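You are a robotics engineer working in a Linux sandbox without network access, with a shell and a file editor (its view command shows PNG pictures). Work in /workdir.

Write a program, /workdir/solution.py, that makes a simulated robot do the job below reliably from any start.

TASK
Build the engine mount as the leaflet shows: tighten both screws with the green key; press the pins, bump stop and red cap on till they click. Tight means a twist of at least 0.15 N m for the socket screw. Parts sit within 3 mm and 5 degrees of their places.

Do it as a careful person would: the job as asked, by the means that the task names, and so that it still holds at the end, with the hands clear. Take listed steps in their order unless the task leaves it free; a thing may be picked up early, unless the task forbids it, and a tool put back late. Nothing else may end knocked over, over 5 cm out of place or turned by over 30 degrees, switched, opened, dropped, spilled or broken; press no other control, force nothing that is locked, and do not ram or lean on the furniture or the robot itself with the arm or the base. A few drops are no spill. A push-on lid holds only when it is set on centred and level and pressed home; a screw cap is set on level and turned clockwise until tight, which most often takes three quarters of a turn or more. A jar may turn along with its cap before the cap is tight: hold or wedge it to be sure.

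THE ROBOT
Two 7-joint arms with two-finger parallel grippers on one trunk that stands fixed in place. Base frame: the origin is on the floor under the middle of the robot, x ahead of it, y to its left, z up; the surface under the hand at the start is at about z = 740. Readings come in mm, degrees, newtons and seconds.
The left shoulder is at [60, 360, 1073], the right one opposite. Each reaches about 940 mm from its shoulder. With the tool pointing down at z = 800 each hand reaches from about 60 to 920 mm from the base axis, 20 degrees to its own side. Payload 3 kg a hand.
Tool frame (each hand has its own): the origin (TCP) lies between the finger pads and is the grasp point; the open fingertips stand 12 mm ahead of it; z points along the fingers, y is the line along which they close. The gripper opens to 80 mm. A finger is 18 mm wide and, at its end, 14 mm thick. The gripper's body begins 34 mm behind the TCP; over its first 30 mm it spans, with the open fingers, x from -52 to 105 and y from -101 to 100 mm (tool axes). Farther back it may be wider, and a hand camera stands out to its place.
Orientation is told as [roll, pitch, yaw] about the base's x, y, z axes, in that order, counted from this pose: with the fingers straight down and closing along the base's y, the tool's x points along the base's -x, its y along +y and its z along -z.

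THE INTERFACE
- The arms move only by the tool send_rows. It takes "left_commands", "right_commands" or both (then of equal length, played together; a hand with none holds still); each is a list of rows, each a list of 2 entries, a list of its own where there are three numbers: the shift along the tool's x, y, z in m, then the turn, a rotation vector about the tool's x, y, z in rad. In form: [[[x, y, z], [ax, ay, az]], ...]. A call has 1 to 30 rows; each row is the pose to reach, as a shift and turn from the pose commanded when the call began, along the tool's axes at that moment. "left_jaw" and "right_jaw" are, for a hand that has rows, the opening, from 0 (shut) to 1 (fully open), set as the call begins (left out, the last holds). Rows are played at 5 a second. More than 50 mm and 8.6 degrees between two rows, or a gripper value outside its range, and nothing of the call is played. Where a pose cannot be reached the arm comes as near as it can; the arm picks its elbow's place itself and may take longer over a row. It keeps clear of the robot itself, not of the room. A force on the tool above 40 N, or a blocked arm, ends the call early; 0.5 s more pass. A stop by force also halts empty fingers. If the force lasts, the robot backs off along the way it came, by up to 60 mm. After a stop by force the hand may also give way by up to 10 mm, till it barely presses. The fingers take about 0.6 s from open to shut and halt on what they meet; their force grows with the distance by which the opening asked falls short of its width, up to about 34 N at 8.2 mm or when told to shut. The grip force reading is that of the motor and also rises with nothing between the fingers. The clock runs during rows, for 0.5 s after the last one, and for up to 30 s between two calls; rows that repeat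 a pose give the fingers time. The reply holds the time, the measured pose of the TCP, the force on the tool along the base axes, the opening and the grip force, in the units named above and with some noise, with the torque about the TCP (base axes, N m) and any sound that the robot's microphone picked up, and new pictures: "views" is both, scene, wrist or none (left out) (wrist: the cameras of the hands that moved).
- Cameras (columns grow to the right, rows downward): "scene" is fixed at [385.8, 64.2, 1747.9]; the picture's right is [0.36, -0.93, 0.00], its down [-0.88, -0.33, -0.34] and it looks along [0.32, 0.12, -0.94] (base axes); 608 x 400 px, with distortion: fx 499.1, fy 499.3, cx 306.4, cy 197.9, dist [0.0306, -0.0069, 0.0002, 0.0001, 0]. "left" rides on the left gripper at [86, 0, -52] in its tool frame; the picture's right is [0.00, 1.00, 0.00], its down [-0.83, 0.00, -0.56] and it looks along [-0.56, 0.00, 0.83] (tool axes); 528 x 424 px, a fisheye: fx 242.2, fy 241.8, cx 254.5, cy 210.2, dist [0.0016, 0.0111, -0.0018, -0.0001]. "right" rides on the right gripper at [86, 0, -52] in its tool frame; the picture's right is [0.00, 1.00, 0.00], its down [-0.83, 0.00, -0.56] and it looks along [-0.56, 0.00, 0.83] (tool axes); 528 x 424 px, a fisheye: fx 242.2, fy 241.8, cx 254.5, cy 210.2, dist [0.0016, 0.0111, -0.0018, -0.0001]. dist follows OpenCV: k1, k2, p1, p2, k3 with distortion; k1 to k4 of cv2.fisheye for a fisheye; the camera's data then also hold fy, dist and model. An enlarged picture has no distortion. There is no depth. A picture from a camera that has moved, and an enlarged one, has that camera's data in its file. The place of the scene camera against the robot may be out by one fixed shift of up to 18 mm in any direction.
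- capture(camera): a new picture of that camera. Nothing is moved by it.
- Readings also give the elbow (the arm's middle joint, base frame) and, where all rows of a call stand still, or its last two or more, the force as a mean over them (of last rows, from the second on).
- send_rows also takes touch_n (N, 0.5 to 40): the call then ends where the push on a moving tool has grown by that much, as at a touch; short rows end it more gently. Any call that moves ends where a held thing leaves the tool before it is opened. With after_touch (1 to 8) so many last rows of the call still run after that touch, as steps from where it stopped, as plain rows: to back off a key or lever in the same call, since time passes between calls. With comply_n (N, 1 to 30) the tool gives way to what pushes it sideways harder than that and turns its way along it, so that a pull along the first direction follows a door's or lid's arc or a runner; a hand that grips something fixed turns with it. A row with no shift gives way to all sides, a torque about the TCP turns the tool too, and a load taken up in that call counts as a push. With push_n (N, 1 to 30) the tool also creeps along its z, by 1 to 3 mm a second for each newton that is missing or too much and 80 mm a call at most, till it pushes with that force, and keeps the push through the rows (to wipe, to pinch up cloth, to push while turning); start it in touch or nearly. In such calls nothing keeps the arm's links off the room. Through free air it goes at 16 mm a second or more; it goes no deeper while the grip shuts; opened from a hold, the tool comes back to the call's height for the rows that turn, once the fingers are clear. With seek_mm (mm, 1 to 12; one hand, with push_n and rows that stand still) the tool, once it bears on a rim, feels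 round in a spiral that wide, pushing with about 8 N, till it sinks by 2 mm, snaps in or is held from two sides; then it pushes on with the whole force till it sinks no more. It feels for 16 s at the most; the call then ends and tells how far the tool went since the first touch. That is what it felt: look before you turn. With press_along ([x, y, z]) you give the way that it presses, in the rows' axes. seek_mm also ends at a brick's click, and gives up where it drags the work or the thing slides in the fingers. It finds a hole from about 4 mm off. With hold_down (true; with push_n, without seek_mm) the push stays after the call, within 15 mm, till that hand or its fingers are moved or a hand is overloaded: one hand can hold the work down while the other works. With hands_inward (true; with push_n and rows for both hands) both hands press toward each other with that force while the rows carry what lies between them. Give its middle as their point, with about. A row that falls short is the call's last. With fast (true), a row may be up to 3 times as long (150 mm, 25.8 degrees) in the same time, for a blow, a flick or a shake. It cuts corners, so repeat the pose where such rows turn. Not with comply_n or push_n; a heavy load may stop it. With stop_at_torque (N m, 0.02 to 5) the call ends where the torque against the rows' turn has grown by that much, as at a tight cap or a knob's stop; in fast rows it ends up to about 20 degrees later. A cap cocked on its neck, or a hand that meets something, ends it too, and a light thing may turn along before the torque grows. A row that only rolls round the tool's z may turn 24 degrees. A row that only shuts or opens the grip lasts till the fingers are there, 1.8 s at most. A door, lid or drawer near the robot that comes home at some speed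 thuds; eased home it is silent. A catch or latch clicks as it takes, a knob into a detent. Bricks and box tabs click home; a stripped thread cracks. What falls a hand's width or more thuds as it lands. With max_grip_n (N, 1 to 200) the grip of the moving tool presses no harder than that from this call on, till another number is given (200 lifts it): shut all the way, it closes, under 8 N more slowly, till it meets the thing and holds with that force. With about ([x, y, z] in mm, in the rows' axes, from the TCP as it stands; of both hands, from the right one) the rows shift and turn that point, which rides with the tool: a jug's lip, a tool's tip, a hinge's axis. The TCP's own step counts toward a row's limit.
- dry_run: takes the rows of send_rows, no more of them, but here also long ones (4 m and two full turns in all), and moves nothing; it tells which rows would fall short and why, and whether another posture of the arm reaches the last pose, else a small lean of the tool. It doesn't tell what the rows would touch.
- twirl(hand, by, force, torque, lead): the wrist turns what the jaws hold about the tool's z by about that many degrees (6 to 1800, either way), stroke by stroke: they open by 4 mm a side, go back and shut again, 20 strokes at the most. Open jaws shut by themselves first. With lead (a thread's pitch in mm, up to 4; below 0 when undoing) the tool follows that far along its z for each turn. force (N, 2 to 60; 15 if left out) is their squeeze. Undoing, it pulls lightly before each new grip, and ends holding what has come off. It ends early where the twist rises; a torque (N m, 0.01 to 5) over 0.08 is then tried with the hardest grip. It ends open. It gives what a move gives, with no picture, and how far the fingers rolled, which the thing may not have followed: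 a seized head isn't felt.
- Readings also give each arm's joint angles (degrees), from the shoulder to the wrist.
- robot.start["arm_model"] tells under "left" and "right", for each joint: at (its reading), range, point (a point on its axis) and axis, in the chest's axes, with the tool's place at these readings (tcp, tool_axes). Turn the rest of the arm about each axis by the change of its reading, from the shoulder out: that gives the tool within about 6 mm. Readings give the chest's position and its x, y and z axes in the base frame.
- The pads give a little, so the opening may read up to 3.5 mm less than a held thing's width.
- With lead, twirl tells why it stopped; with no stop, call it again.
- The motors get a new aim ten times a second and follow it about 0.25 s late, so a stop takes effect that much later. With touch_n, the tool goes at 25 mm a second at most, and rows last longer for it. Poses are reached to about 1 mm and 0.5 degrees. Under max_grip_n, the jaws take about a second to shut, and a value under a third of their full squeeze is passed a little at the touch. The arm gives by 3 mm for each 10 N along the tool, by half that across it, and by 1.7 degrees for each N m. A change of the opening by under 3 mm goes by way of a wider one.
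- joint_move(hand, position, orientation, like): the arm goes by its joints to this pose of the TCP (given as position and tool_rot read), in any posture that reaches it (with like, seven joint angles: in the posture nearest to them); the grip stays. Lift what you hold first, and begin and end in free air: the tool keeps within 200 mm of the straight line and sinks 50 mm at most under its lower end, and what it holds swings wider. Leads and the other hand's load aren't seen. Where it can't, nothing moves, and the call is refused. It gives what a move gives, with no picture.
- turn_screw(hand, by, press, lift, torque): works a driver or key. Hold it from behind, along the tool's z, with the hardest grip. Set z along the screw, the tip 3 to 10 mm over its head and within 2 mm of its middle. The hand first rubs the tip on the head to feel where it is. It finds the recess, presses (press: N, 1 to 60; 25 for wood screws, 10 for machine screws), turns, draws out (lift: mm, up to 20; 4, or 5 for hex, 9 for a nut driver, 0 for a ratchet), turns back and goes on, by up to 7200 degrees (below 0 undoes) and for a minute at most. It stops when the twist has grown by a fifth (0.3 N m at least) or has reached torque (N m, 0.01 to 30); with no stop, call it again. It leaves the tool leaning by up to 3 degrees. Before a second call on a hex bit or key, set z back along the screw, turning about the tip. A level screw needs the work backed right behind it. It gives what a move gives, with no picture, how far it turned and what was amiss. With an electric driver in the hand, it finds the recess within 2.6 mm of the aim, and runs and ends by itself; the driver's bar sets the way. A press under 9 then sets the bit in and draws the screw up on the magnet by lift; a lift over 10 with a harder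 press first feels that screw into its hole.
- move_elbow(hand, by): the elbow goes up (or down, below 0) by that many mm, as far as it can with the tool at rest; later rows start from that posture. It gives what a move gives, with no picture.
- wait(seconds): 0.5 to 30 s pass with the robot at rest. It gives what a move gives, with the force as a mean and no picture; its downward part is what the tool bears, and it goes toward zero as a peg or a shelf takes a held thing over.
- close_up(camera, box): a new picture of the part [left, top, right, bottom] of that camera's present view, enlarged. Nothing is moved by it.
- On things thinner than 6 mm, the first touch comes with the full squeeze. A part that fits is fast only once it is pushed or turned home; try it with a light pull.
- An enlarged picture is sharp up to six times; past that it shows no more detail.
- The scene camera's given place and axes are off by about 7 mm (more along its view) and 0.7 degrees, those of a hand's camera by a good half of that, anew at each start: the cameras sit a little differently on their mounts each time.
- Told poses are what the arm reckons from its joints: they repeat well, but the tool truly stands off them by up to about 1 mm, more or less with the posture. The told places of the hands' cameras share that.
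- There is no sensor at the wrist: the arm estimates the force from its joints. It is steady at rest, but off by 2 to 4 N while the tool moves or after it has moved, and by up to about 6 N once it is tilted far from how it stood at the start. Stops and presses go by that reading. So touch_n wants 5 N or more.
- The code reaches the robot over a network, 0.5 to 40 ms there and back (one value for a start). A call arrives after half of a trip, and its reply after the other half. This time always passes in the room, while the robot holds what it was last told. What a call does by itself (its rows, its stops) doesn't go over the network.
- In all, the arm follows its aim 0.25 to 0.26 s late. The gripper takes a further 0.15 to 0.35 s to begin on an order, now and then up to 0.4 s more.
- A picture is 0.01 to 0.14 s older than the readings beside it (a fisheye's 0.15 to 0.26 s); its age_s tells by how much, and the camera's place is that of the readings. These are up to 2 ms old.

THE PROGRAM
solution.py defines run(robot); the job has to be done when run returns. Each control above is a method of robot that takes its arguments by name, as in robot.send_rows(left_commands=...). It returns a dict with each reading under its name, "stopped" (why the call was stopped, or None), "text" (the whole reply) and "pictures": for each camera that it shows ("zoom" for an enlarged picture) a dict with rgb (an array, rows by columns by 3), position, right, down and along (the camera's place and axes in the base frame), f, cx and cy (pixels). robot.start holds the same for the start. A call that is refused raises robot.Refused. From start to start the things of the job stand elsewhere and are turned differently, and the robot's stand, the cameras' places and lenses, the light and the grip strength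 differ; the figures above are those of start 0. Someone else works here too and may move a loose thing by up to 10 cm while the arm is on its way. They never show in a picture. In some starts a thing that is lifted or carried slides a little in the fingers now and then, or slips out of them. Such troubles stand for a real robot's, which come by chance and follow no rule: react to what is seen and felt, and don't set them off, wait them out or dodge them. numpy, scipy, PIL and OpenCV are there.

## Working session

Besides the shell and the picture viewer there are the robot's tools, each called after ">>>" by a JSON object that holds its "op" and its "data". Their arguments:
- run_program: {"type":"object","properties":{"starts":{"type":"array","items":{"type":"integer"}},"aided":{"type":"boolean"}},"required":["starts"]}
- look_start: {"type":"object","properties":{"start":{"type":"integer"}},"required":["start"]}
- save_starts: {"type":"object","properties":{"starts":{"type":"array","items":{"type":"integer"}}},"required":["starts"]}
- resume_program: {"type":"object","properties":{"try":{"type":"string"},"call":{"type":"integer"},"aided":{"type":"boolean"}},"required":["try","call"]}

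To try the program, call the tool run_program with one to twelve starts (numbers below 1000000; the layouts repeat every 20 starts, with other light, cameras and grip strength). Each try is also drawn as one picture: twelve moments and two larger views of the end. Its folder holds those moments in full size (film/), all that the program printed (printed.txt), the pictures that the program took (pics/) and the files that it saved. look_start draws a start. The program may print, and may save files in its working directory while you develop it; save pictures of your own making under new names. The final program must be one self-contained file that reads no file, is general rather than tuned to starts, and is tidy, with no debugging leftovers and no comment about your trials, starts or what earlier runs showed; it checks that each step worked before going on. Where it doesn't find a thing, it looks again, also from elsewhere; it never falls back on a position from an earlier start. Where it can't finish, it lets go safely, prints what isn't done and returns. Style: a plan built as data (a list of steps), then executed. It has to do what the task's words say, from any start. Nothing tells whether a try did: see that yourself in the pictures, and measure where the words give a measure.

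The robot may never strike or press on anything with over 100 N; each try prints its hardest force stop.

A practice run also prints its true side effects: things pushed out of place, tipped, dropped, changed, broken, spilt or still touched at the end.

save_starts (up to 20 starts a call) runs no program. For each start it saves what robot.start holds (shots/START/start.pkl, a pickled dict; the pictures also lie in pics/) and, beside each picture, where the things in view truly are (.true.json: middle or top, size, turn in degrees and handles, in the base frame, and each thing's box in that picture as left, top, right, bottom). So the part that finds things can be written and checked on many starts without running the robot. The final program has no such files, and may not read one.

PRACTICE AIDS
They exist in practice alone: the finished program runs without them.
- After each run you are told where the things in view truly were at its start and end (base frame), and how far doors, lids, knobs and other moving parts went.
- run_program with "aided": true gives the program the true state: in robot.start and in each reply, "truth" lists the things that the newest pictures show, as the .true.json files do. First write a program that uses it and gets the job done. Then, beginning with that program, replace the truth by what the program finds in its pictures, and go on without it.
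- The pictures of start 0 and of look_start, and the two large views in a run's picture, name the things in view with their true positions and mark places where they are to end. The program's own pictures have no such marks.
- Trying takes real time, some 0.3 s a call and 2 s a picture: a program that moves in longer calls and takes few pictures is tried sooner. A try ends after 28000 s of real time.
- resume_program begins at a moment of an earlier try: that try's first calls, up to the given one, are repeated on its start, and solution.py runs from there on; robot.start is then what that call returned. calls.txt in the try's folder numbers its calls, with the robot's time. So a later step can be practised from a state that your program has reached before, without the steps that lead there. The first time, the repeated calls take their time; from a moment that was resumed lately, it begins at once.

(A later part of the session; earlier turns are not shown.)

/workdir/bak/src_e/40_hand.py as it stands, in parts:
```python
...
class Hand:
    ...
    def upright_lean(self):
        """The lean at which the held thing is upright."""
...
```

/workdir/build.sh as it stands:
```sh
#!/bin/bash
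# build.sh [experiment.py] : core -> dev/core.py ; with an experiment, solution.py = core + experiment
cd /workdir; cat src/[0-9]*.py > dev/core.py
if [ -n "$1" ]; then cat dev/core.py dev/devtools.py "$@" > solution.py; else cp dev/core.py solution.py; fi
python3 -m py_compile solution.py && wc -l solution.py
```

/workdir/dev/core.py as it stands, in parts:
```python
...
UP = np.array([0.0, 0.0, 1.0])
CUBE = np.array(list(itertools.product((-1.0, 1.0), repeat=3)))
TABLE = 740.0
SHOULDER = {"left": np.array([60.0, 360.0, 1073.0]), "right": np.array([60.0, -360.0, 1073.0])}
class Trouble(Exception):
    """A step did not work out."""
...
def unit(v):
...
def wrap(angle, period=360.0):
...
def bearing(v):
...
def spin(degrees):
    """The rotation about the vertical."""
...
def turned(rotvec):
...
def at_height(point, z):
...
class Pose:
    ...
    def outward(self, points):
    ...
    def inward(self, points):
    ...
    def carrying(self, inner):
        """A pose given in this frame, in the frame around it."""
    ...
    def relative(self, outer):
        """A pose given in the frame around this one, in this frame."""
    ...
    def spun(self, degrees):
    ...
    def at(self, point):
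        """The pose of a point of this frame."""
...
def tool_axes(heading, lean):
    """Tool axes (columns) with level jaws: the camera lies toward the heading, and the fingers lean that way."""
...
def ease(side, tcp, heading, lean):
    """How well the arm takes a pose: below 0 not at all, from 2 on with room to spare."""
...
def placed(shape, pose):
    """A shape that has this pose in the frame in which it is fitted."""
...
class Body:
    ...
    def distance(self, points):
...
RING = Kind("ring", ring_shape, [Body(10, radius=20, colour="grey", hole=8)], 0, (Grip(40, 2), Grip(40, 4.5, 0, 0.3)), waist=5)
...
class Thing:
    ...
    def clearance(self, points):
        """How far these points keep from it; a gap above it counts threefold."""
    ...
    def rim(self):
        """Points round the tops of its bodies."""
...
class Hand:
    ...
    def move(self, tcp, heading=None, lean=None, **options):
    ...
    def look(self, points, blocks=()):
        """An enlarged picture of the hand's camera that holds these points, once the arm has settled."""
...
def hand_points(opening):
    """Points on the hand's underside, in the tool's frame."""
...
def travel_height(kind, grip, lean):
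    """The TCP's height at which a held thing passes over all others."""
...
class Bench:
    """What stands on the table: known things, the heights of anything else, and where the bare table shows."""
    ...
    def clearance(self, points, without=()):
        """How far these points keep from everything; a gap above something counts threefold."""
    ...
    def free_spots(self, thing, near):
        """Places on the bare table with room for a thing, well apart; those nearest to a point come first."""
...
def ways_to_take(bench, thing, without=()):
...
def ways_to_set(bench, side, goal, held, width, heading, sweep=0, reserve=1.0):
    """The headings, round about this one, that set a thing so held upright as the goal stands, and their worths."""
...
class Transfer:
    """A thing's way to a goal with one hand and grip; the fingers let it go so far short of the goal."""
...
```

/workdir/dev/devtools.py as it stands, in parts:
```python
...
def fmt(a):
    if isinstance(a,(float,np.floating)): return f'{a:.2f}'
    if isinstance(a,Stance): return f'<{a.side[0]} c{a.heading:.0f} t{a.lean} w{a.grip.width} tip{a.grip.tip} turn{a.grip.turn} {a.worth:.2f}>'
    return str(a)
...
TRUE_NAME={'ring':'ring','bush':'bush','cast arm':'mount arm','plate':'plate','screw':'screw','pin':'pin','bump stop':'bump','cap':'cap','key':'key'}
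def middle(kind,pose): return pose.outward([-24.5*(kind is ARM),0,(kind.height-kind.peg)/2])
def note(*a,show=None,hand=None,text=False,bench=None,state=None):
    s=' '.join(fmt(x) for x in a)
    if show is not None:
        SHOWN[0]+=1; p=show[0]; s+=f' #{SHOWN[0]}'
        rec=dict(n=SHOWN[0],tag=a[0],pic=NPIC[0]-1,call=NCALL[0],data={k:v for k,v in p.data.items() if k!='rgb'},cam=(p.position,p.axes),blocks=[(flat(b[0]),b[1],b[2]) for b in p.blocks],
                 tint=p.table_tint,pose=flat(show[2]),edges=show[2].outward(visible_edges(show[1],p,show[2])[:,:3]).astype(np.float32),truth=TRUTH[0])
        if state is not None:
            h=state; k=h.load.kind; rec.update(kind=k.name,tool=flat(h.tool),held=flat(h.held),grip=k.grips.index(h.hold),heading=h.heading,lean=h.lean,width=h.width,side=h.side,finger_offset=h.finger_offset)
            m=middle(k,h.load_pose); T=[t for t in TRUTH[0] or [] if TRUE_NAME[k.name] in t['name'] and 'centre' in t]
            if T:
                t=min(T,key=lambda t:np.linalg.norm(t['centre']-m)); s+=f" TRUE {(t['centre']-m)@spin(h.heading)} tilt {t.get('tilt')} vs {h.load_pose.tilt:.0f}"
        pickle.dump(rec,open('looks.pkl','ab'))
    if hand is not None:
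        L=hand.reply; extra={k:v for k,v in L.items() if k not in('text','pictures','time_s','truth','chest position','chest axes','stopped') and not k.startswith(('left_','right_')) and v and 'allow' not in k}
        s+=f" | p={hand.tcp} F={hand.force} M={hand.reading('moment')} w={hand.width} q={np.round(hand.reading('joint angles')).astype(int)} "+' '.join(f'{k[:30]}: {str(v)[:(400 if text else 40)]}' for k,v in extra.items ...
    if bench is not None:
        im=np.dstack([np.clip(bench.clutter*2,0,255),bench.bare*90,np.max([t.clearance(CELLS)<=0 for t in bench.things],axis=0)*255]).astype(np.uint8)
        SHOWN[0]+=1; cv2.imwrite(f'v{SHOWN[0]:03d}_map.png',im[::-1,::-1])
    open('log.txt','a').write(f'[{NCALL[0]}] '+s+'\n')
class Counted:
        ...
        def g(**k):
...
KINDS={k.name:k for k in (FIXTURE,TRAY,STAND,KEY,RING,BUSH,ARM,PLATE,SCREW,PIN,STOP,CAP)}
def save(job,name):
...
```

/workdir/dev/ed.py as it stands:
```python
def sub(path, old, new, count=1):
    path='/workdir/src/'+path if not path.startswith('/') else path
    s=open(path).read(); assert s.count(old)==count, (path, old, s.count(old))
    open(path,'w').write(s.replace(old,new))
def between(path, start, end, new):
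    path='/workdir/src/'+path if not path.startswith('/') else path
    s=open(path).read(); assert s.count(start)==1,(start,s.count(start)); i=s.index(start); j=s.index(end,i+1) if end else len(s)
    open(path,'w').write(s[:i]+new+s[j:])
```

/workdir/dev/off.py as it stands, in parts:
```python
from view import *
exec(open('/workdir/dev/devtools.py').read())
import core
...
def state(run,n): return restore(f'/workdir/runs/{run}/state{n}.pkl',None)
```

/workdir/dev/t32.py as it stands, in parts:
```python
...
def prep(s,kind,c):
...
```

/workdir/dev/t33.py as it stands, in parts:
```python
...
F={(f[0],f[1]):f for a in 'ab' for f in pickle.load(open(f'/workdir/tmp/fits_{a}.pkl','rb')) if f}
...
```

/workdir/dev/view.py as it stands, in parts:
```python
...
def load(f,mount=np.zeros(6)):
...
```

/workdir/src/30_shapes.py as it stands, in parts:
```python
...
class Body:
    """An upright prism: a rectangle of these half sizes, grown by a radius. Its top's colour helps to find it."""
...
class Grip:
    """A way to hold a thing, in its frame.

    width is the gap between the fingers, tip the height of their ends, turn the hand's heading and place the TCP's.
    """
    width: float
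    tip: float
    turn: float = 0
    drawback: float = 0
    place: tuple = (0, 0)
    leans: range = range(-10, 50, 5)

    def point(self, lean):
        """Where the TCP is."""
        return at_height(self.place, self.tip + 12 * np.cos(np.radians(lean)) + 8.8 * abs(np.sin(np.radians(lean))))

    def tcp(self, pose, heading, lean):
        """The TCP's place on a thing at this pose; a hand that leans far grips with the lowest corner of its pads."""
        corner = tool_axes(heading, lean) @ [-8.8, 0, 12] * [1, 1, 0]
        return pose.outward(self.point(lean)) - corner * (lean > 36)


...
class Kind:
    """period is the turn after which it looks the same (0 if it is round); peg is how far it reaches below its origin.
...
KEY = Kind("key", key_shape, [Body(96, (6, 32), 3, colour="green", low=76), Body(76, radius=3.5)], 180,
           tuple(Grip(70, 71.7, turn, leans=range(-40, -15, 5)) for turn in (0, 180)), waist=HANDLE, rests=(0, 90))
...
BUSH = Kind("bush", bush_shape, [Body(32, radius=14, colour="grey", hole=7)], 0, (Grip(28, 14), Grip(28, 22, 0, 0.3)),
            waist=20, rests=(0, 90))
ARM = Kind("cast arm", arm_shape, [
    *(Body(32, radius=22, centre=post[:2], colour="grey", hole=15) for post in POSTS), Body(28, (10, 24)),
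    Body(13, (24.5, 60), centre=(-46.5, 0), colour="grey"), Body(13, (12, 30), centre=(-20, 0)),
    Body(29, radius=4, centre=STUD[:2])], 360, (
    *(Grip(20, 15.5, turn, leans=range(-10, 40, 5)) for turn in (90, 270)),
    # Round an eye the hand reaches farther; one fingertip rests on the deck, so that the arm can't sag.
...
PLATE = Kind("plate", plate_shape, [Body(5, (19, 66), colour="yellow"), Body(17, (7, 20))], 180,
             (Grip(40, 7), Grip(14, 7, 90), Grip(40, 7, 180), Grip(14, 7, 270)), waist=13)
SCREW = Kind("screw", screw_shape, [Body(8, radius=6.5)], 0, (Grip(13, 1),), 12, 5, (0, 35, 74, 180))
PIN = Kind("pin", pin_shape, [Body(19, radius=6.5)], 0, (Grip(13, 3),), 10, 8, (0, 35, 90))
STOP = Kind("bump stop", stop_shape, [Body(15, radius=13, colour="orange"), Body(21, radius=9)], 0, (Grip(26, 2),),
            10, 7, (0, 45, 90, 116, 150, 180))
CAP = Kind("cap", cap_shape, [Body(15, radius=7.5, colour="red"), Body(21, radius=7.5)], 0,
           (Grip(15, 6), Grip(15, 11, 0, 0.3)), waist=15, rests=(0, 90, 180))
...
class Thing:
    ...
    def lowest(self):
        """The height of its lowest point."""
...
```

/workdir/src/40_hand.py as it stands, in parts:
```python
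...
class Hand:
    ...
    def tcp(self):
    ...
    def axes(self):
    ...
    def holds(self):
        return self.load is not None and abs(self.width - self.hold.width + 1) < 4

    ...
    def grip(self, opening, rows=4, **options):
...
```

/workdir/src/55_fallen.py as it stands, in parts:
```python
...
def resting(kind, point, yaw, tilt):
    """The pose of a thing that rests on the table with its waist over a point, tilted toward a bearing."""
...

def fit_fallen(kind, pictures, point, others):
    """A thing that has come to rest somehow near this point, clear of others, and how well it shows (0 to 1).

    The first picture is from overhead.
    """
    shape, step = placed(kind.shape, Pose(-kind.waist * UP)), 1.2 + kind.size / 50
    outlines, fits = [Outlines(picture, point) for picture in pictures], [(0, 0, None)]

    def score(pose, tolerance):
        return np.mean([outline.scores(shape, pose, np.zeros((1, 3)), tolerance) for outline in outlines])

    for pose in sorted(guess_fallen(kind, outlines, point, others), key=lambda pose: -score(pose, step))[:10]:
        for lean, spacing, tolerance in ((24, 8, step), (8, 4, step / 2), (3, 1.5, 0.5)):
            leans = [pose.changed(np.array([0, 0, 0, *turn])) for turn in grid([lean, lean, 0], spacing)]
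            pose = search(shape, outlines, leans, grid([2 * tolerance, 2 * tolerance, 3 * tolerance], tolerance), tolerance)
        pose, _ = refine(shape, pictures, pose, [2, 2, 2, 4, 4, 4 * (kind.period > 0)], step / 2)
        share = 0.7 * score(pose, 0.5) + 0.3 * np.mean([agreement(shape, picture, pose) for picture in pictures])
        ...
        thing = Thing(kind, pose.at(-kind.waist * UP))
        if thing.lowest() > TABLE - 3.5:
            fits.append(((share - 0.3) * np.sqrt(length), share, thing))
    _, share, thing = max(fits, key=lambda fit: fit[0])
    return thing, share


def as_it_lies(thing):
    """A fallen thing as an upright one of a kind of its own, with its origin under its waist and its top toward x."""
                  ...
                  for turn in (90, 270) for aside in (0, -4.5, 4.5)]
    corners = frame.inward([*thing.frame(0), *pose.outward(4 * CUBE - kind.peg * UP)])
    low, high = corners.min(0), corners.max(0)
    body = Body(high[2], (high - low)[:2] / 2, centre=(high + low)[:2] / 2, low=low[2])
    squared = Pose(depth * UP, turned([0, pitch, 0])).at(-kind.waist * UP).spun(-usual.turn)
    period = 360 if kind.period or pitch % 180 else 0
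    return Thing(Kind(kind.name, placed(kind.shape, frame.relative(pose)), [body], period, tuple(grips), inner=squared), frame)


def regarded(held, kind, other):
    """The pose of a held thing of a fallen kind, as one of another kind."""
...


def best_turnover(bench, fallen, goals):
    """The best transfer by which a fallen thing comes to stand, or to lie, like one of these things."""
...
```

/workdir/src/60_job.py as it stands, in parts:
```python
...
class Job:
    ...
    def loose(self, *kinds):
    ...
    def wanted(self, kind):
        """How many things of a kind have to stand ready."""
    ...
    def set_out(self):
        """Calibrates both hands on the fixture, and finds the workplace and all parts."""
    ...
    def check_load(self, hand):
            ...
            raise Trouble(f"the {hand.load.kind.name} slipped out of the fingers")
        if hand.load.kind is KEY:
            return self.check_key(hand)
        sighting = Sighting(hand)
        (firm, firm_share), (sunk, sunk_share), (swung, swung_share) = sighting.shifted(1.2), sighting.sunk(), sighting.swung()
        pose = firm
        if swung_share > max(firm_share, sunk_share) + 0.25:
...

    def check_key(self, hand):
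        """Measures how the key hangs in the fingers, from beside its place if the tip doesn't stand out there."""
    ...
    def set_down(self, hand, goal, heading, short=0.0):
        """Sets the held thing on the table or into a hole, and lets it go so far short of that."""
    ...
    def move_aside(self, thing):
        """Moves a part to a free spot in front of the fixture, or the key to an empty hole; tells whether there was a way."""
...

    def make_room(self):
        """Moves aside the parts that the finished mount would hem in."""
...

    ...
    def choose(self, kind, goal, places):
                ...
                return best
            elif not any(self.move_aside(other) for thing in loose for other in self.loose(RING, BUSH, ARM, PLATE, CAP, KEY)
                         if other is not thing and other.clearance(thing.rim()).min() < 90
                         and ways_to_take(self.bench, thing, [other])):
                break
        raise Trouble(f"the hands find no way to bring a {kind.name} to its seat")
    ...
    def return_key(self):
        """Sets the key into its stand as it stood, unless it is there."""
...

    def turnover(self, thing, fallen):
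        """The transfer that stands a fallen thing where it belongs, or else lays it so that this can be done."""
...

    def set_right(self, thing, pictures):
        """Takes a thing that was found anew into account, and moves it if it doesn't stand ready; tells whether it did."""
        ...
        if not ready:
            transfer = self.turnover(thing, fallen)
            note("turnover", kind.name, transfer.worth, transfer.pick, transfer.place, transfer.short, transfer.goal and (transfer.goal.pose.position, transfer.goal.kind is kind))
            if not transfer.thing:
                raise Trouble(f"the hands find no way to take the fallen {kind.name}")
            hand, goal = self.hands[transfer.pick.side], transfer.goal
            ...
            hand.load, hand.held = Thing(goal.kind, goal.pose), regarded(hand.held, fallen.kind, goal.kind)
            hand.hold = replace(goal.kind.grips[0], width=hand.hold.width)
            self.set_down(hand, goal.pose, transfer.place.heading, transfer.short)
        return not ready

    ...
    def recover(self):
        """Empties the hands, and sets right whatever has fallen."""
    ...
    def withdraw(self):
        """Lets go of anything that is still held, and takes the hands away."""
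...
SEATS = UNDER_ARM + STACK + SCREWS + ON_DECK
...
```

View /workdir/tmp/a.png

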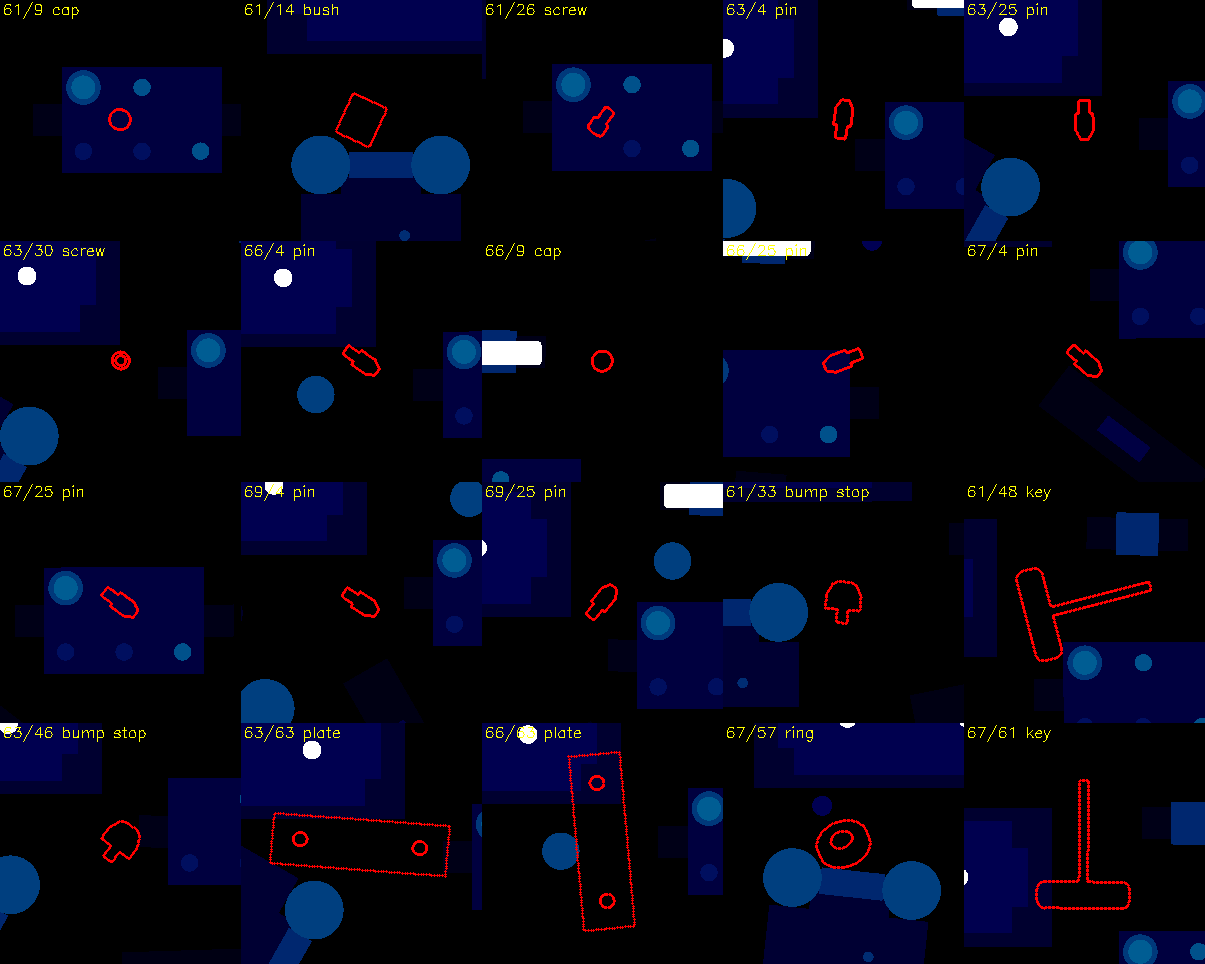

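```bash
cd /workdir && cp -r src bak/src_f && cat > tmp/e.py <<'E'
import sys; sys.path.insert(0,'/workdir/dev')
from ed import *
sub('30_shapes.py','''    width is the gap between the fingers, tip the height of their ends, turn the hand's heading and place the TCP's.
    """''','''    width is the gap between the fingers, tip the height of their ends, turn the hand's heading and place the TCP's.
    The thing may turn out narrower by slack.
    """''')
sub('30_shapes.py','''    leans: range = range(-10, 50, 5)
''','''    leans: range = range(-10, 50, 5)
    slack: float = 5
''')
sub('40_hand.py','''abs(self.width - self.hold.width + 1) < 4''','''-self.hold.slack < self.width - self.hold.width < 3''')
between('55_fallen.py','def as_it_lies(thing):','def regarded(held',
'''def rough_grips(outline, asides):
    """Grips from any side across a thing with this outline."""
    for turn, aside in itertools.product(range(0, 360, 15), asides):
        along, across, _ = (outline @ spin(turn)).T
        across = across[np.abs(along - aside) < 10.5]
        width, place = np.ptp(across), spin(turn) @ [aside, (across.min() + across.max()) / 2, 0]
        if width < 70:
            drawback = 0.3 + 0.004 * abs(wrap(turn, 90)) + 0.01 * abs(aside)
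            yield Grip(width, 1, turn, drawback, tuple(place[:2]), (-15, 0, 15, 30), max(width - 5, 5))


def as_it_lies(thing):
    """A fallen thing as an upright one of a kind of its own, with its origin under its waist and its top toward x."""
    kind, pose, usual = thing.kind, thing.pose, min(thing.kind.grips, key=lambda grip: grip.width)
    top, waist = pose.axes[:, 2], pose.outward(kind.waist * UP)
    yaw = bearing(pose.spun(usual.turn).axes[:, 1]) - 90 if kind.period else bearing(top)
    yaw += 180 * (kind is KEY and abs(wrap(yaw - bearing(top))) > 90)
    pitch = np.degrees(np.arctan2(top @ spin(yaw)[:, 0], top[2]))
    pitch -= wrap(pitch, 90) * (abs(wrap(pitch, 90)) < 6)
    depth = min(waist[2] - thing.lowest(), 8)
    frame, period = Pose(waist - depth * UP, spin(yaw)), 360 if kind.period or pitch % 180 else 0
    shape = placed(kind.shape, frame.relative(pose))
    outline = shape(np.array([1.0, 0, 5000]))[:, :3]
    ways = {(grip.width, (grip.turn - usual.turn + turn) % 360) for grip in kind.grips if grip.place == (0, 0)
            for turn in (0, 180)[:1 + (period > 0)]}
    grips = [Grip(width, tip, turn, 0.05 * (tip - 1), leans=range(-35, 55, 5)) for width, turn in sorted(ways) for tip in (1, 3)]
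    if period and kind not in (ARM, PLATE):
        grips += rough_grips(outline, (0, -22, 22) if kind is KEY else (0, -5, 5))
    low, high = outline.min(0), outline.max(0)
    body = Body(frame.inward(thing.frame(0))[:, 2].max(), (high - low)[:2] / 2, centre=(high + low)[:2] / 2,
                low=thing.lowest() - frame.position[2])
    squared = Pose(depth * UP, turned([0, pitch, 0])).at(-kind.waist * UP).spun(-usual.turn)
    return Thing(Kind(kind.name, shape, [body], period, tuple(grips), inner=squared), frame)


''')
s=open('/workdir/src/55_fallen.py').read()
s=s[:s.index('def best_turnover(')]+'''def best_turnover(bench, fallen, picks, goal):
    """The best transfer by which a fallen thing, taken in one of these stances, comes to stand or lie like the goal."""
    best, askew = Transfer(0), 0.15 if len(goal.kind.rests) > 1 or goal.kind.inner else 0.45
    for pick in sorted(picks, key=lambda pick: pick.grip.drawback - pick.worth):
        tool = Pose(pick.grip.tcp(fallen.pose, pick.heading, pick.lean), tool_axes(pick.heading, pick.lean))
        held = regarded(tool.relative(Pose(fallen.pose.position, spin(pick.heading - pick.grip.turn))), fallen.kind, goal.kind)
        lean = upright_lean(held)
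        for short in range(0, 13 if goal.kind.inner else 7, 2) if abs(held.axes[1, 2]) < askew and -50 < lean < 60 else ():
            merit = 1 - pick.grip.drawback - 0.03 * short - 0.001 * abs(lean - 10)
            if pick.worth * merit > best.worth:
                raised = Thing(goal.kind, goal.pose.at(short * UP))
                headings, worths = ways_to_set(bench, pick.side, raised, held, pick.grip.width, 180)
                place = replace(pick, lean=lean, heading=headings[worths.argmax()], worth=worths.max())
                transfer = Transfer(min(pick.worth, place.worth) * merit, fallen, goal, pick, place, short)
                best = max(best, transfer, key=lambda transfer: transfer.worth)
    return best
'''
open('/workdir/src/55_fallen.py','w').write(s)
E
python3 tmp/e.py; ./build.sh; cd dev; cat > t34.py <<'E'
# where can a lying part be picked for standing up, and where set?
from t25 import *
import time
j=state('033_start31',10); del j.empty_holes; j.holes=[t.pose.position.copy() for t in j.bench.things if t.kind.peg]
print(j.fixture.pose.position,j.holes)
for kind,tilt in ((PIN,90),(SCREW,74),(STOP,45),(CAP,90),(BUSH,90),(KEY,90)):
    b=Bench([j.fixture],j.bench.clutter*0,j.bench.bare)
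    print(kind.name)
    for x,y in ((620,-11),(680,-11),(620,-150),(680,-150),(620,-300),(700,-400),(800,-400)):
        row=[]
        for toward in range(0,360,30):
            f=as_it_lies(Thing(kind,resting(kind,np.array([x,y,740.]),toward,tilt)))
            f.kind.grips=tuple(g for g in f.kind.grips if g.slack==5 and g.drawback<.2)
            P=[p for p in ways_to_take(b,f).values() if p.side=='right' and p.worth>.3]
            need=[(tilt+p.lean if p.grip.turn==0 else p.lean-tilt) for p in P]
            row.append(f"{min([n for n in need if n>0],default=0):3}/{max([n for n in need if n<0],default=0):3}")
        print(x,y,' '.join(row))
    if kind is PIN: pass
    else: continue
E
time python3 t34.py | head -24
```

```text
2157 solution.py
[817.44 -10.96 740.  ] [array([ 761.59, -191.64,  756.  ]), array([ 713.64, -191.49,  756.  ]), array([ 713.58, -235.44,  756.  ]), array([ 761.62, -235.57,  756.  ]), array([ 713.53, -279.47,  756.  ])]
pin
620 -11  55/-55  60/-60 105/-55 100/-40  80/-40  65/-40  60/-40  75/-75  55/-45  55/-40  55/-40  55/-40
680 -11  70/-70  70/-70 105/-70 100/-55  75/-40  60/-40  55/-40  70/-70  55/-40  55/-40  55/-40  65/-55
620 -150  55/-40  55/-45 110/-40  95/-40  75/-40  70/-40  75/-60  80/-80  55/-40  55/-40  55/-40  55/-40
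680 -150  55/-55  65/-55 115/-50  90/-40  75/-40  65/-40  70/-55  75/-75  55/-40  55/-40  55/-40  55/-45
620 -300  55/-40  55/-40 105/-40  85/-40  75/-40  70/-45  80/-80  60/-60  55/-40  55/-40  55/-40  55/-40
700 -400  55/-55 105/-50 100/-40  80/-40  65/-40  60/-50  75/-75  55/-40  55/-40  55/-40  55/-40  55/-50
800 -400  80/-80 105/-75 100/-65  70/-40  55/-40  55/-40  70/-70  55/-40  55/-40  55/-40  70/-70  80/-80
screw
620 -11  39/-39  44/-44  89/-39  84/-24  64/-24  49/-24  44/-24  59/-59  39/-29  39/-24  39/-24  39/-24
680 -11  54/-54  54/-54  89/-54  84/-39  59/-24  44/-24  39/-24  54/-54  39/-24  39/-24  39/-24  49/-39
620 -150  39/-24  39/-29  94/-24  79/-24  59/-24  54/-24  59/-44  64/-64  39/-24  39/-24  39/-24  39/-24
680 -150  39/-39  49/-39  99/-34  74/-24  59/-24  49/-24  54/-39  59/-59  39/-24  39/-24  39/-24  39/-29
620 -300  39/-24  39/-24  89/-24  69/-24  59/-24  54/-29  64/-64  44/-44  39/-24  39/-24  39/-24  39/-24
700 -400  39/-39  89/-34  84/-24  64/-24  49/-24  44/-34  59/-59  39/-24  39/-24  39/-24  39/-24  39/-34
800 -400  64/-64  89/-59  84/-49  54/-24  39/-24  39/-24  54/-54  39/-24  39/-24  39/-24  54/-54  64/-64
bump stop
620 -11  10/-10  15/-15  60/-10   5/ -5   5/ -5   5/ -5   5/ -5  30/-30  10/ -5   5/ -5   5/ -5   5/ -5
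680 -11  25/-25  25/-25  60/-25  55/-10   5/ -5   5/ -5   5/ -5  25/-25   5/ -5   5/ -5   5/ -5  15/-10
620 -150   5/ -5   5/ -5   5/ -5   5/ -5   5/ -5   5/ -5  30/-15  35/-35   5/ -5   5/ -5   5/ -5   5/ -5
680 -150  10/-10  15/-10  70/ -5   5/ -5   5/ -5   5/ -5  25/-10  30/-30   5/ -5   5/ -5   5/ -5  10/ -5
620 -300   5/ -5   5/ -5   5/ -5   5/ -5   5/ -5  25/ -5  35/-35  15/-15   5/ -5   5/ -5   5/ -5   5/ -5
700 -400  10/-10  60/ -5   5/ -5   5/ -5   5/ -5  15/ -5  30/-30   5/ -5   5/ -5   5/ -5   5/ -5  10/ -5Traceback (most recent call last):
  File "/workdir/dev/t34.py", line 12, in <module>
    f=as_it_lies(Thing(kind,resting(kind,np.array([x,y,740.]),toward,tilt)))
  File "/workdir/dev/core.py", line 1340, in as_it_lies
    grips += rough_grips(outline, (0, -22, 22) if kind is KEY else (0, -5, 5))
  File "/workdir/dev/core.py", line 1318, in rough_grips
    width, place = np.ptp(across), spin(turn) @ [aside, (across.min() + across.max()) / 2, 0]
                   ~~~~~~^^^^^^^^
    return _methods._ptp(a, axis=axis, out=out, **kwargs)
           ~~~~~~~~~~~~~^^^^^^^^^^^^^^^^^^^^^^^^^^^^^^^^^
    umr_maximum(a, axis, None, out, keepdims),
    ~~~~~~~~~~~^^^^^^^^^^^^^^^^^^^^^^^^^^^^^^
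ValueError: zero-size array to reduction operation maximum which has no identity

real	1m43.919s
user	1m42.240s
sys	0m0.194s
```

```bash
cd /workdir && cat > tmp/e.py <<'E'
import sys; sys.path.insert(0,'/workdir/dev')
from ed import *
between('55_fallen.py','def rough_grips(','def as_it_lies(','')
sub('55_fallen.py','''    if period and kind not in (ARM, PLATE):
        grips += rough_grips(outline, (0, -22, 22) if kind is KEY else (0, -5, 5))
''','')
sub('55_fallen.py','''def regarded(held''','''def rough_grips(fallen):
    """Grips from any side, good enough to move a fallen thing."""
    outline, step = fallen.kind.shape(np.array([1.0, 0, 5000]))[:, :3], 22 if fallen.kind.radius > 40 else 5
    for turn, aside in itertools.product(range(0, fallen.kind.period, 15), (0, -step, step)):
        along, across, _ = (outline @ spin(turn)).T
        across = across[np.abs(along - aside) < 10.5]
        if len(across) > 10 and np.ptp(across) < 70:
            width, place = np.ptp(across), spin(turn)[:2, :2] @ [aside, (across.min() + across.max()) / 2]
            drawback = 0.3 + 0.004 * abs(wrap(turn, 90)) + 0.05 * (aside != 0)
            yield Grip(width, 1, turn, drawback, tuple(place), (-15, 0, 15, 30), max(width - 5, 5))


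def regarded(held''')
sub('55_fallen.py','''    outline = shape(np.array([1.0, 0, 5000]))[:, :3]
    ways''','''    ways''')
sub('55_fallen.py','''    low, high = outline.min(0), outline.max(0)
    body = Body(frame.inward(thing.frame(0))[:, 2].max(), (high - low)[:2] / 2, centre=(high + low)[:2] / 2,
                low=thing.lowest() - frame.position[2])
''','''    corners = frame.inward([*thing.frame(0), *pose.outward(4 * CUBE - kind.peg * UP)])
    low, high = corners.min(0), corners.max(0)
    body = Body(high[2], (high - low)[:2] / 2, centre=(high + low)[:2] / 2, low=low[2])
''')
sub('55_fallen.py','''    shape = placed(kind.shape, frame.relative(pose))
''','')
sub('55_fallen.py','''Kind(kind.name, shape, [body]''','''Kind(kind.name, placed(kind.shape, frame.relative(pose)), [body]''')
between('60_job.py','    def turnover(self','    def set_right(',
'''    def homeward(self, fallen, homes):
        picks = ways_to_take(self.bench, fallen).values()
        return max([Transfer(0)] + [best_turnover(self.bench, fallen, picks, home) for home in homes],
                   key=lambda transfer: transfer.worth)

    def turnover(self, thing, fallen):
        """The transfer that stands a fallen thing where it belongs, or else lays it in the open, nearer to that."""
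        kind, homes = thing.kind, [Thing(thing.kind, home) for home in self.homes(thing)]
        best = self.homeward(fallen, homes)
        if best.worth > 0.25:
            return best
        fallen.kind.grips += tuple(rough_grips(fallen))
        picks, least = ways_to_take(self.bench, fallen).values(), best.worth + 0.1 * (best.worth > 0)
        near = np.array([700, np.clip(thing.pose.position[1], -200, 200), TABLE])
        spots = itertools.islice(self.bench.free_spots(Thing(replace(kind, period=0), thing.pose), near), 8)
        tilts = [rest for rest in kind.rests if 40 < rest < thing.pose.tilt - 20] + [thing.pose.tilt]
        for tilt, spot, toward in itertools.product(tilts, spots, range(0, 360, 45)):
            waist = spot.position + spin(toward) @ [kind.waist - (kind.height - kind.peg) / 2, 0, 0]
            lying = as_it_lies(Thing(kind, resting(kind, waist, toward, tilt)))
            detour = best_turnover(self.bench, fallen, picks, lying)
            if detour.worth > least:
                worth = min(detour.worth, max(self.homeward(lying, homes).worth, 0.05 if tilt == tilts[-1] else 0.3))
                best, least = (detour, worth) if worth > least else (best, least)
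            if least >= 0.3:
                break
        return best

''')
E
python3 tmp/e.py; ./build.sh; cd dev;  time OMP_NUM_THREADS=1 timeout 570 python3 t32.py ab | cut -c1-190 | sed 's/\.\([0-9][0-9]\)[0-9e-]\{6,\}/.\1/'
```

```text
2163 solution.py
61 4 pin tilt 90 to 140 at [ 770. -437.  763.] picks 14 w 0.86 <r c320 t20 w13 tip3 turn180 0.96> <r c90 t20.0 w13 tip3 turn180 0.99> short 0 DETOUR t6
61 9 cap tilt 2 to -113 at [ 737. -369.  766.] picks 33 w 0.57 <r c187 t15 w15.50 tip1 turn300 0.98> <r c300 t14.999999999999998 w15.509932893961306 tip1 turn300 0.98> short 0 D
61 14 bush tilt 90 to 155 at [ 716. -116.  754.] picks 15 w 0.57 <r c170 t0 w33.89 tip1 turn15 0.98> <r c240 t0.0 w33.89705540928132 tip1 turn15 1.00> short 0 DETOUR t11
61 26 screw tilt 71 to 144 at [ 735. -363.  762.] picks 0 w 0.00  t4
63 4 pin tilt 90 to -8 at [ 764. -194.  747.] picks 0 w 0.00  t4
63 9 cap tilt 88 to -110 at [661.  43. 748.] picks 43 w 0.81 <l c250 t10 w15 tip3 turn0 0.90> <l c90 t10.0 w15 tip3 turn0 0.99> short 0 DETOUR t13
63 14 bush tilt 0 to -139 at [845. 259. 754.] picks 26 w 0.98 <l c41 t30 w28 tip1 turn180 1.00> <l c40 t29.99 w28 tip1 turn180 1.00> short 0 direct t1
63 25 pin tilt 90 to -179 at [ 748. -162.  747.] picks 24 w 0.89 <r c181 t10 w13 tip3 turn0 0.98> <r c270 t10.0 w13 tip3 turn0 0.99> short 0 DETOUR t11
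63 30 screw tilt 0 to 129 at [ 754. -175.  750.] picks 70 w 0.64 <r c219 t15 w12.81 tip1 turn90 0.99> <r c90 t14.999999999999998 w12.815397718727144 tip1 turn90 0.99> short 0 DE
63 35 bush tilt 90 to -159 at [835. 195. 754.] picks 35 w 0.74 <l c201 t-35 w28 tip3 turn0 0.93> <l c270 t54.99 w28 tip3 turn0 0.98> short 2 direct t5
66 4 pin tilt 90 to -125 at [ 755. -114.  746.] picks 0 w 0.00  t4
66 9 cap tilt 1 to 121 at [ 851. -311.  750.] picks 26 w 0.55 <r c61 t30 w15.16 tip1 turn300 0.98> <r c300 t29.999999999999996 w15.169270179186562 tip1 turn300 1.00> short 0 DET
66 14 bush tilt 1 to 146 at [720. -59. 756.] picks 90 w 1.00 <r c146 t10 w28 tip1 turn0 1.00> <r c120 t10.0 w28 tip1 turn0 1.00> short 0 direct t2
66 25 pin tilt 89 to 111 at [ 769. -290.  763.] picks 3 w 0.39 <r c111 t50 w13 tip3 turn0 0.45> <r c90 t50.0 w13 tip3 turn0 0.98> short 0 DETOUR t12
66 30 screw tilt 1 to 48 at [ 754. -132.  750.] picks 32 w 0.86 <r c228 t10 w13 tip1 turn180 0.99> <r c130 t10.0 w13 tip1 turn180 0.98> short 4 direct t1
66 35 bush tilt 90 to -97 at [745. 212. 754.] picks 303 w 1.00 <l c83 t10 w28 tip1 turn180 1.00> <l c180 t10.0 w28 tip1 turn180 1.00> short 0 DETOUR t7
67 4 pin tilt 90 to -131 at [ 680. -249.  747.] picks 0 w 0.00  t4
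67 9 cap tilt 178 to -74 at [724. -60. 750.] picks 8 w 0.44 <r c160 t5 w15 tip3 turn0 0.49> <r c160 t4.99 w15 tip3 turn0 0.99> short 0 DETOUR t84
67 14 bush tilt 1 to 40 at [647.  16. 756.] picks 54 w 0.50 <l c40 t10 w28 tip3 turn0 0.56> <l c-30 t10.00 w28 tip3 turn0 1.00> short 0 direct t2
67 25 pin tilt 89 to -126 at [ 751. -332.  763.] picks 14 w 0.87 <r c234 t-5 w13 tip3 turn0 0.98> <r c360 t-5.0 w13 tip3 turn0 0.99> short 0 DETOUR t37
67 30 screw tilt 3 to 97 at [ 755. -227.  750.] picks 6 w 0.30 <r c97 t25 w13 tip3 turn0 0.36> <r c270 t25.00 w13 tip3 turn0 0.98> short 2 direct t1
67 35 bush tilt 90 to -153 at [820.  72. 754.] picks 40 w 0.94 <l c27 t50 w28 tip1 turn180 0.99> <l c0 t-40.00 w28 tip1 turn180 0.99> short 0 direct t2
69 4 pin tilt 90 to -123 at [ 730. -171.  747.] picks 13 w 0.88 <r c237 t10 w13 tip3 turn0 0.98> <r c90 t10.0 w13 tip3 turn0 0.98> short 0 DETOUR t8
69 9 cap tilt 178 to -87 at [678. -32. 750.] picks 19 w 0.65 <l c170 t10 w15 tip3 turn0 0.72> <l c20 t10.0 w15 tip3 turn0 0.99> short 0 DETOUR t106
69 14 bush tilt 0 to -32 at [825. 133. 756.] picks 34 w 0.98 <l c148 t-10 w28 tip1 turn180 1.00> <l c-20 t-10.00 w28 tip1 turn180 1.00> short 0 direct t1
69 25 pin tilt 89 to -38 at [ 777. -199.  747.] picks 10 w 0.11 <r c292 t15 w18.62 tip1 turn330 0.20> <r c195 t14.999999999999998 w18.621289136297353 tip1 turn330 0.46> short 0 
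69 30 screw tilt 0 to -124 at [ 787. -158.  762.] picks 2 w 0.45 <r c236 t0 w13 tip1 turn0 0.51> <r c140 t-3.13 w13 tip1 turn0 0.98> short 4 direct t1
69 35 bush tilt 90 to 167 at [ 765. -196.  754.] picks 19 w 0.66 <r c257 t30 w32.01 tip1 turn90 0.96> <r c315 t29.999999999999996 w32.01681862048587 tip1 turn90 0.98> short 0 DET
61 33 bump stop tilt 90 to -5 at [ 690. -224.  753.] picks 118 w 0.69 <r c265 t15 w30.84 tip1 turn270 1.00> <r c180 t14.999999999999998 w30.84389786732241 tip1 turn270 0.99> shor
61 44 ring tilt 0 to -111 at [772. -14. 745.] picks 10 w 0.87 <r c249 t-10 w40 tip3 turn0 0.99> <r c140 t-10.00 w40 tip3 turn0 0.99> short 0 direct t1
61 48 key tilt 90 to 104 at [ 807. -341.  749.] picks 0 w 0.00  t3
61 53 plate tilt 3 to 17 at [ 646. -311.  748.] picks 104 w 1.00 <r c191 t10 w40 tip1 turn90 1.00> <r c191 t10.0 w40 tip1 turn90 1.00> short 0 direct t1
61 58 cast arm tilt 19 to -174 at [ 699. -128.  771.] picks 82 w 1.00 <r c276 t10 w20 tip1 turn180 1.00> <r c96 t10.0 w20 tip1 turn180 1.00> short 0 direct t2
63 46 bump stop tilt 89 to -36 at [ 729. -189.  753.] picks 173 w 0.74 <r c324 t-35 w26 tip1 turn0 0.76> <r c360 t9.99 w26 tip1 turn0 0.74> short 0 DETOUR t6
63 57 ring tilt 34 to 129 at [802.   5. 774.] picks 28 w 0.86 <l c129 t-25 w40 tip1 turn0 0.99> <l c20 t8.71 w40 tip1 turn0 0.98> short 4 direct t6
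63 63 plate tilt 18 to 3 at [ 748. -142.  755.] picks 52 w 0.98 <r c175 t10 w40 tip1 turn270 0.98> <r c175 t10.0 w40 tip1 turn270 1.00> short 0 direct t2
63 68 cast arm tilt 11 to 179 at [751. -55. 769.] picks 62 w 0.99 <r c317 t20 w20 tip1 turn0 1.00> <r c77 t11.51 w20 tip1 turn0 1.00> short 0 direct t1
66 46 bump stop tilt 117 to -20 at [624. -68. 754.] picks 611 w 0.57 <r c160 t40 w26 tip1 turn180 0.99> <r c180 t-32.36 w26 tip1 turn180 0.60> short 0 DETOUR t7
66 57 ring tilt 0 to -20 at [836. 155. 745.] picks 24 w 0.87 <l c-20 t10 w40 tip3 turn0 0.96> <l c30 t10.0 w40 tip3 turn0 0.99> short 0 direct t1
66 63 plate tilt 10 to -159 at [ 736. -111.  760.] picks 36 w 0.96 <r c95 t30 w40 tip1 turn270 0.98> <r c95 t29.99 w40 tip1 turn270 1.00> short 0 direct t2
66 68 cast arm tilt 6 to 157 at [693.  95. 761.] picks 92 w 0.99 <r c259 t0 w20 tip1 turn0 1.00> <r c259 t-1.55 w20 tip1 turn0 1.00> short 0 direct t3
67 46 bump stop tilt 45 to 178 at [ 826. -290.  753.] picks 18 w 0.54 <r c328 t30 w28.00 tip1 turn150 0.97> <r c150 t29.999999999999993 w28.003133845776627 tip1 turn150 1.00> sh
67 57 ring tilt 43 to 23 at [724. -62. 756.] picks 2 w 0.27 <r c173 t0 w39.60 tip1 turn150 0.53> <r c150 t-1.3174554743524714e-14 w39.6070336425158 tip1 turn150 1.00> short 0 DETO
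67 61 key tilt 89 to 180 at [ 843. -249.  756.] picks 28 w 0.61 <r c74 t30 w64.05 tip1 turn255 0.99> <r c255 t29.999999999999996 w64.05984052110722 tip1 turn255 0.98> short 0 DET
67 66 plate tilt 3 to 102 at [ 688. -221.  748.] picks 98 w 1.00 <r c195 t10 w14 tip1 turn0 1.00> <r c195 t10.0 w14 tip1 turn0 1.00> short 0 direct t2
69 46 bump stop tilt 179 to -145 at [ 715. -109.  755.] picks 67 w 0.55 <l c210 t-35 w26 tip1 turn0 0.84> <l c270 t55.00 w26 tip1 turn0 0.98> short 10 DETOUR t7
69 57 ring tilt 1 to -19 at [703.  67. 745.] picks 70 w 0.89 <l c161 t10 w40 tip3 turn180 0.99> <l c70 t9.99 w40 tip3 turn180 0.99> short 0 direct t2
69 63 plate tilt 1 to 73 at [ 659. -177.  748.] picks 143 w 1.00 <r c210 t10 w14 tip1 turn0 1.00> <r c210 t10.00 w14 tip1 turn0 1.00> short 0 direct t2
69 68 cast arm tilt 7 to 129 at [697. -39. 764.] picks 82 w 1.00 <r c302 t15 w20 tip1 turn180 1.00> <r c122 t7.71 w20 tip1 turn180 1.00> short 0 direct t2
real	4m13.635s
user	8m13.599s
sys	0m0.425s
```

```bash
cd /workdir && cat > tmp/e.py <<'E'
import sys; sys.path.insert(0,'/workdir/dev')
from ed import *
sub('55_fallen.py','''    pitch -= wrap(pitch, 90) * (abs(wrap(pitch, 90)) < 6)
''','''    pitch = 90 * round(pitch / 90) if abs(wrap(pitch, 90)) < 6 else pitch
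''')
E
python3 tmp/e.py; ./build.sh; cd dev; cat > t35.py <<'E'
from t33 import *
for a in sys.argv[1:]:
    s,n=map(int,a.split('/')); _,_,kn,pose,sc,c,tilt=F[s,n]; kind=KINDS[kn]; j=prep(s,kind,c); th=Thing(kind,Pose(*pose))
    f=as_it_lies(th); R=[]
    for g in (*f.kind.grips,*rough_grips(f)):
        for lean in g.leans:
            h=f.pose.yaw+g.turn; tcp=g.tcp(f.pose,h,lean); L=hand_points(g.width+8); pts=L@tool_axes(h,lean).T+tcp
            e=max(ease(sd,tcp,h+k*360,lean) for sd in SHOULDER for k in(-1,0,1))
            room=j.bench.clearance(pts); i=room.argmin()
            who=min(j.bench.things,key=lambda t:t.clearance(pts[i][None])[0])
            if e>.2: R.append((round(room.min(),1),g.turn,round(g.width),lean,L[i].round(),who.kind.name,round(who.clearance(pts[i][None])[0],1),round(pts[i][2],1)))
    R.sort(key=lambda r:-r[0]); print(a,f.pose.position)
    for r in R[:4]: print('  ',*r)
E
python3 t35.py 61/26 63/4 66/4 67/4 61/48 69/25
```

```text
2163 solution.py
61/26 [ 729.09 -359.32  754.86]
   -0.4 30 17 -15 [  9. -27.  12.] tray -0.4 755.9
   -0.4 30 18 -15 [  9. -27.  12.] tray -0.4 755.9
   -0.4 30 18 0 [  9. -27.  12.] tray -0.4 755.9
   -0.4 30 18 15 [ -9. -27.  12.] tray -0.4 755.9
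63/4 [ 767.97 -194.44  739.13]
   0.4 90 29 0 [-9. 19. 12.] tray 20.0 740.1
   0.4 90 29 0 [-9. 19. 12.] tray 25.0 740.1
   0.4 255 30 15 [-9. 19. 12.] fixture 14.6 740.1
   0.4 270 29 0 [-9. 19. 12.] tray 20.2 740.1
66/4 [ 753.06 -117.12  739.52]
   0.7 120 28 -15 [ -9. -32.  12.] bush 0.7 745.1
   0.7 300 28 15 [ 9. 32. 12.] bush 0.7 745.1
   0.5 120 28 0 [  9. -33.   3.] fixture 0.5 749.5
   0.5 300 28 0 [-9. 33.  3.] fixture 0.5 749.5
67/4 [ 677.45 -252.07  739.4 ]
   1.2 75 30 30 [-9. 19. 12.] plate 7.4 740.4
   1.2 90 29 15 [-9. 19. 12.] plate 2.8 740.4
   1.2 90 29 30 [-9. 19. 12.] plate 6.5 740.4
   1.2 90 29 0 [-9. 19. 12.] plate 4.4 740.4
61/48 [ 797.46 -307.33  738.25]
   -2.3 0 7 -15 [ 9.  7. 12.] tray 31.6 739.2
   -2.3 0 7 0 [-9.  7. 12.] tray 34.9 739.2
   -2.3 0 7 15 [-9.  7. 12.] tray 34.0 739.2
   -2.3 0 7 30 [-9.  7. 12.] tray 33.1 739.2
69/25 [ 779.73 -200.99  739.51]
   1.5 120 28 0 [-9. 18. 12.] tray 24.6 740.5
   1.5 135 21 -15 [ 9. 14. 12.] fixture 23.6 740.5
   1.5 135 21 0 [-9. 14. 12.] tray 21.4 740.5
   1.5 150 19 -15 [ 9. 13. 12.] fixture 16.2 740.5
```

```bash
cd /workdir && cat > tmp/e.py <<'E'
import sys; sys.path.insert(0,'/workdir/dev')
from ed import *
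sub('55_fallen.py','''def fit_fallen(''','''def settled(thing, others):
    """A thing that shows almost on the table, or on the top of another, set right on it."""
    gaps = [other.pose.position[2] + body.top - thing.lowest() for other in others for body in other.kind.bodies
            if body.distance(other.pose.inward(thing.pose.position)) < 5]
    gap = next((gap for gap in [TABLE - thing.lowest(), *gaps] if -1.5 < gap < 3.5), 0)
    return Thing(thing.kind, Pose(thing.pose.position + gap * UP, thing.pose.axes))


def fit_fallen(''')
sub('55_fallen.py','share, thing))','share, settled(thing, others)))')
sub('55_fallen.py','''Grip(width, tip, turn, 0.05 * (tip - 1), leans=range(-35, 55, 5)) for width, turn in sorted(ways) for tip in (1, 3)]''',
'''Grip(width, tip, turn, 0.03 * tip, leans=range(-35, 55, 5)) for width, turn in sorted(ways) for tip in (1.5, 3)]''')
sub('55_fallen.py','yield Grip(width, 1, turn','yield Grip(width, 1.5, turn')
sub('55_fallen.py','range(0, 13 if goal.kind.inner else 7, 2)','range(0, 19 if goal.kind.inner else 7, 2)')
sub('60_job.py','''        if hand.load.kind is KEY:
            return self.check_key(hand)
''','''        if hand.load.kind is KEY:
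            return self.check_key(hand)
        if hand.load.kind.inner:
            return False
''')
sub('60_job.py','''            elif not any(self.move_aside(other) for thing in loose for other in self.loose(RING, BUSH, ARM, PLATE, CAP, KEY)
                         if other is not thing and other.clearance(thing.rim()).min() < 90
                         and ways_to_take(self.bench, thing, [other])):
''','''            elif not any(self.clear_way(thing) for thing in loose):
''')
sub('60_job.py','''    def make_room(self):''','''    def clear_way(self, thing):
        """Moves aside a neighbour that keeps the hands from a thing; tells whether there was one."""
        return any(self.move_aside(other) for other in self.loose(RING, BUSH, ARM, PLATE, CAP, KEY) if other is not thing
                   and other.clearance(thing.rim()).min() < 90 and ways_to_take(self.bench, thing, [other]))

    def make_room(self):''')
sub('60_job.py','''            transfer = self.turnover(thing, fallen)
''','''            transfer = self.turnover(thing, fallen)
            if not transfer.thing and self.clear_way(fallen):
                transfer = self.turnover(thing, fallen)
''')
sub('60_job.py','''            hand.hold = replace(goal.kind.grips[0], width=hand.hold.width)
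            self.set_down(hand, goal.pose, transfer.place.heading, transfer.short)
''','''            hand.hold = replace(goal.kind.grips[0], width=hand.hold.width, slack=hand.hold.slack)
            self.set_down(hand, goal.pose, transfer.place.heading, transfer.short)
            if self.loose(KEY):
                self.return_key()
''')
sub('../dev/devtools.py','grip=k.grips.index(h.hold)','grip=k.grips.index(h.hold) if h.hold in k.grips else 0')
sub('../dev/devtools.py','def middle(kind,pose): return','def middle(kind,pose):\n    if kind.inner: kind,pose=KINDS[kind.name],pose.carrying(kind.inner)\n    return')
sub('../dev/devtools.py','w{a.grip.width} tip','w{a.grip.width:.0f} tip')
sub('../dev/devtools.py','t{a.lean} ','t{a.lean:.0f} ')
E
python3 tmp/e.py; cat > dev/e23.py <<'E'
def drop(job,kind,rng):
    seat=[s for s in SEATS if s.kind is (SCREW if kind is KEY else kind)][int(rng.integers(2))*(kind in (SCREW,PIN,BUSH,RING))]
    goal=job.fixture.pose.at(seat.place)
    opts=[(t,s) for t in job.loose(kind) for s in ways_to_take(job.bench,t).values()]
    if not opts: note('no way',kind.name); return
    thing,st=max(opts,key=lambda o:o[1].worth-.01*abs(o[1].lean-20)-o[1].grip.drawback); hand=job.hands[st.side]; p0=thing.pose.position.copy()
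    job.pick(thing,st); h=travel_height(kind,hand.hold,hand.lean); hand.move(at_height(hand.aim,h),step=25)
    way=(goal.position-p0)*[1,1,0]
    if kind in (CAP,BUSH):
        share=rng.uniform(0,.3); hand.move(hand.aim+share*way,lean=hand.lean-25); hand.move(hand.aim-(h-TABLE-85)*UP); hand.move(hand.aim,lean=hand.lean-0,opening=st.grip.width+8,rest=6)
    else:
        share=rng.uniform(0,.7); hand.move(hand.aim+share*way,rest=0); hand.move(hand.aim+unit(way)*50,step=15,opening=st.grip.width+8,rest=6)
    hand.move(at_height(hand.aim,980)); hand.grip(0,5)
    return hand,p0+share*way
def report(job,kind,hand,at):
    hand.look(hand.aim+CUBE*[400,400,0]-240*UP)
    return [(np.round(t['centre']).astype(int).tolist(),t.get('tilt')) for t in TRUTH[0] or [] if TRUE_NAME[kind.name] in t['name'] and 'centre' in t and 'leaf' not in t['name']]
ORDER=(PIN,CAP,SCREW,BUSH,STOP,KEY,RING,PLATE,ARM)
def run(robot):
    job=Job(Counted(robot)); job.set_out(); save(job,'state1.pkl')
    seed=int(abs(job.fixture.pose.position).sum()*100); rng=np.random.default_rng(seed)
    for i in range(COUNT):
        kind=ORDER[(seed+i)%len(ORDER)]
        try:
            r=drop(job,kind,rng)
            if not r: continue
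            T=report(job,kind,*r); note('== DROPPED',kind.name,T,time.strftime('%H:%M:%S')); print('dropped',kind.name,T,'call',NCALL[0]); save(job,f'state{i+2}.pkl')
        except (Trouble,robot.Refused) as e:
            note('TROUBLE in drop',kind.name,e); print('in drop',e)
        def check(job):
            if len(job.loose(kind))<job.wanted(kind): raise Trouble('missing')
        try:
            for attempt in range(3):
                try:
                    job.recover(); check(job); print('  ready',[t.pose.position.round().tolist() for t in job.loose(kind)]); break
                except (Trouble,robot.Refused) as e: note('TROUBLE',e); print('  ',e)
            else: break
        except Exception:
            note(traceback.format_exc()); print(traceback.format_exc()[-500:]); return
    job.withdraw()
COUNT=3
E
./build.sh dev/e23.py
```

```text
2321 solution.py
```

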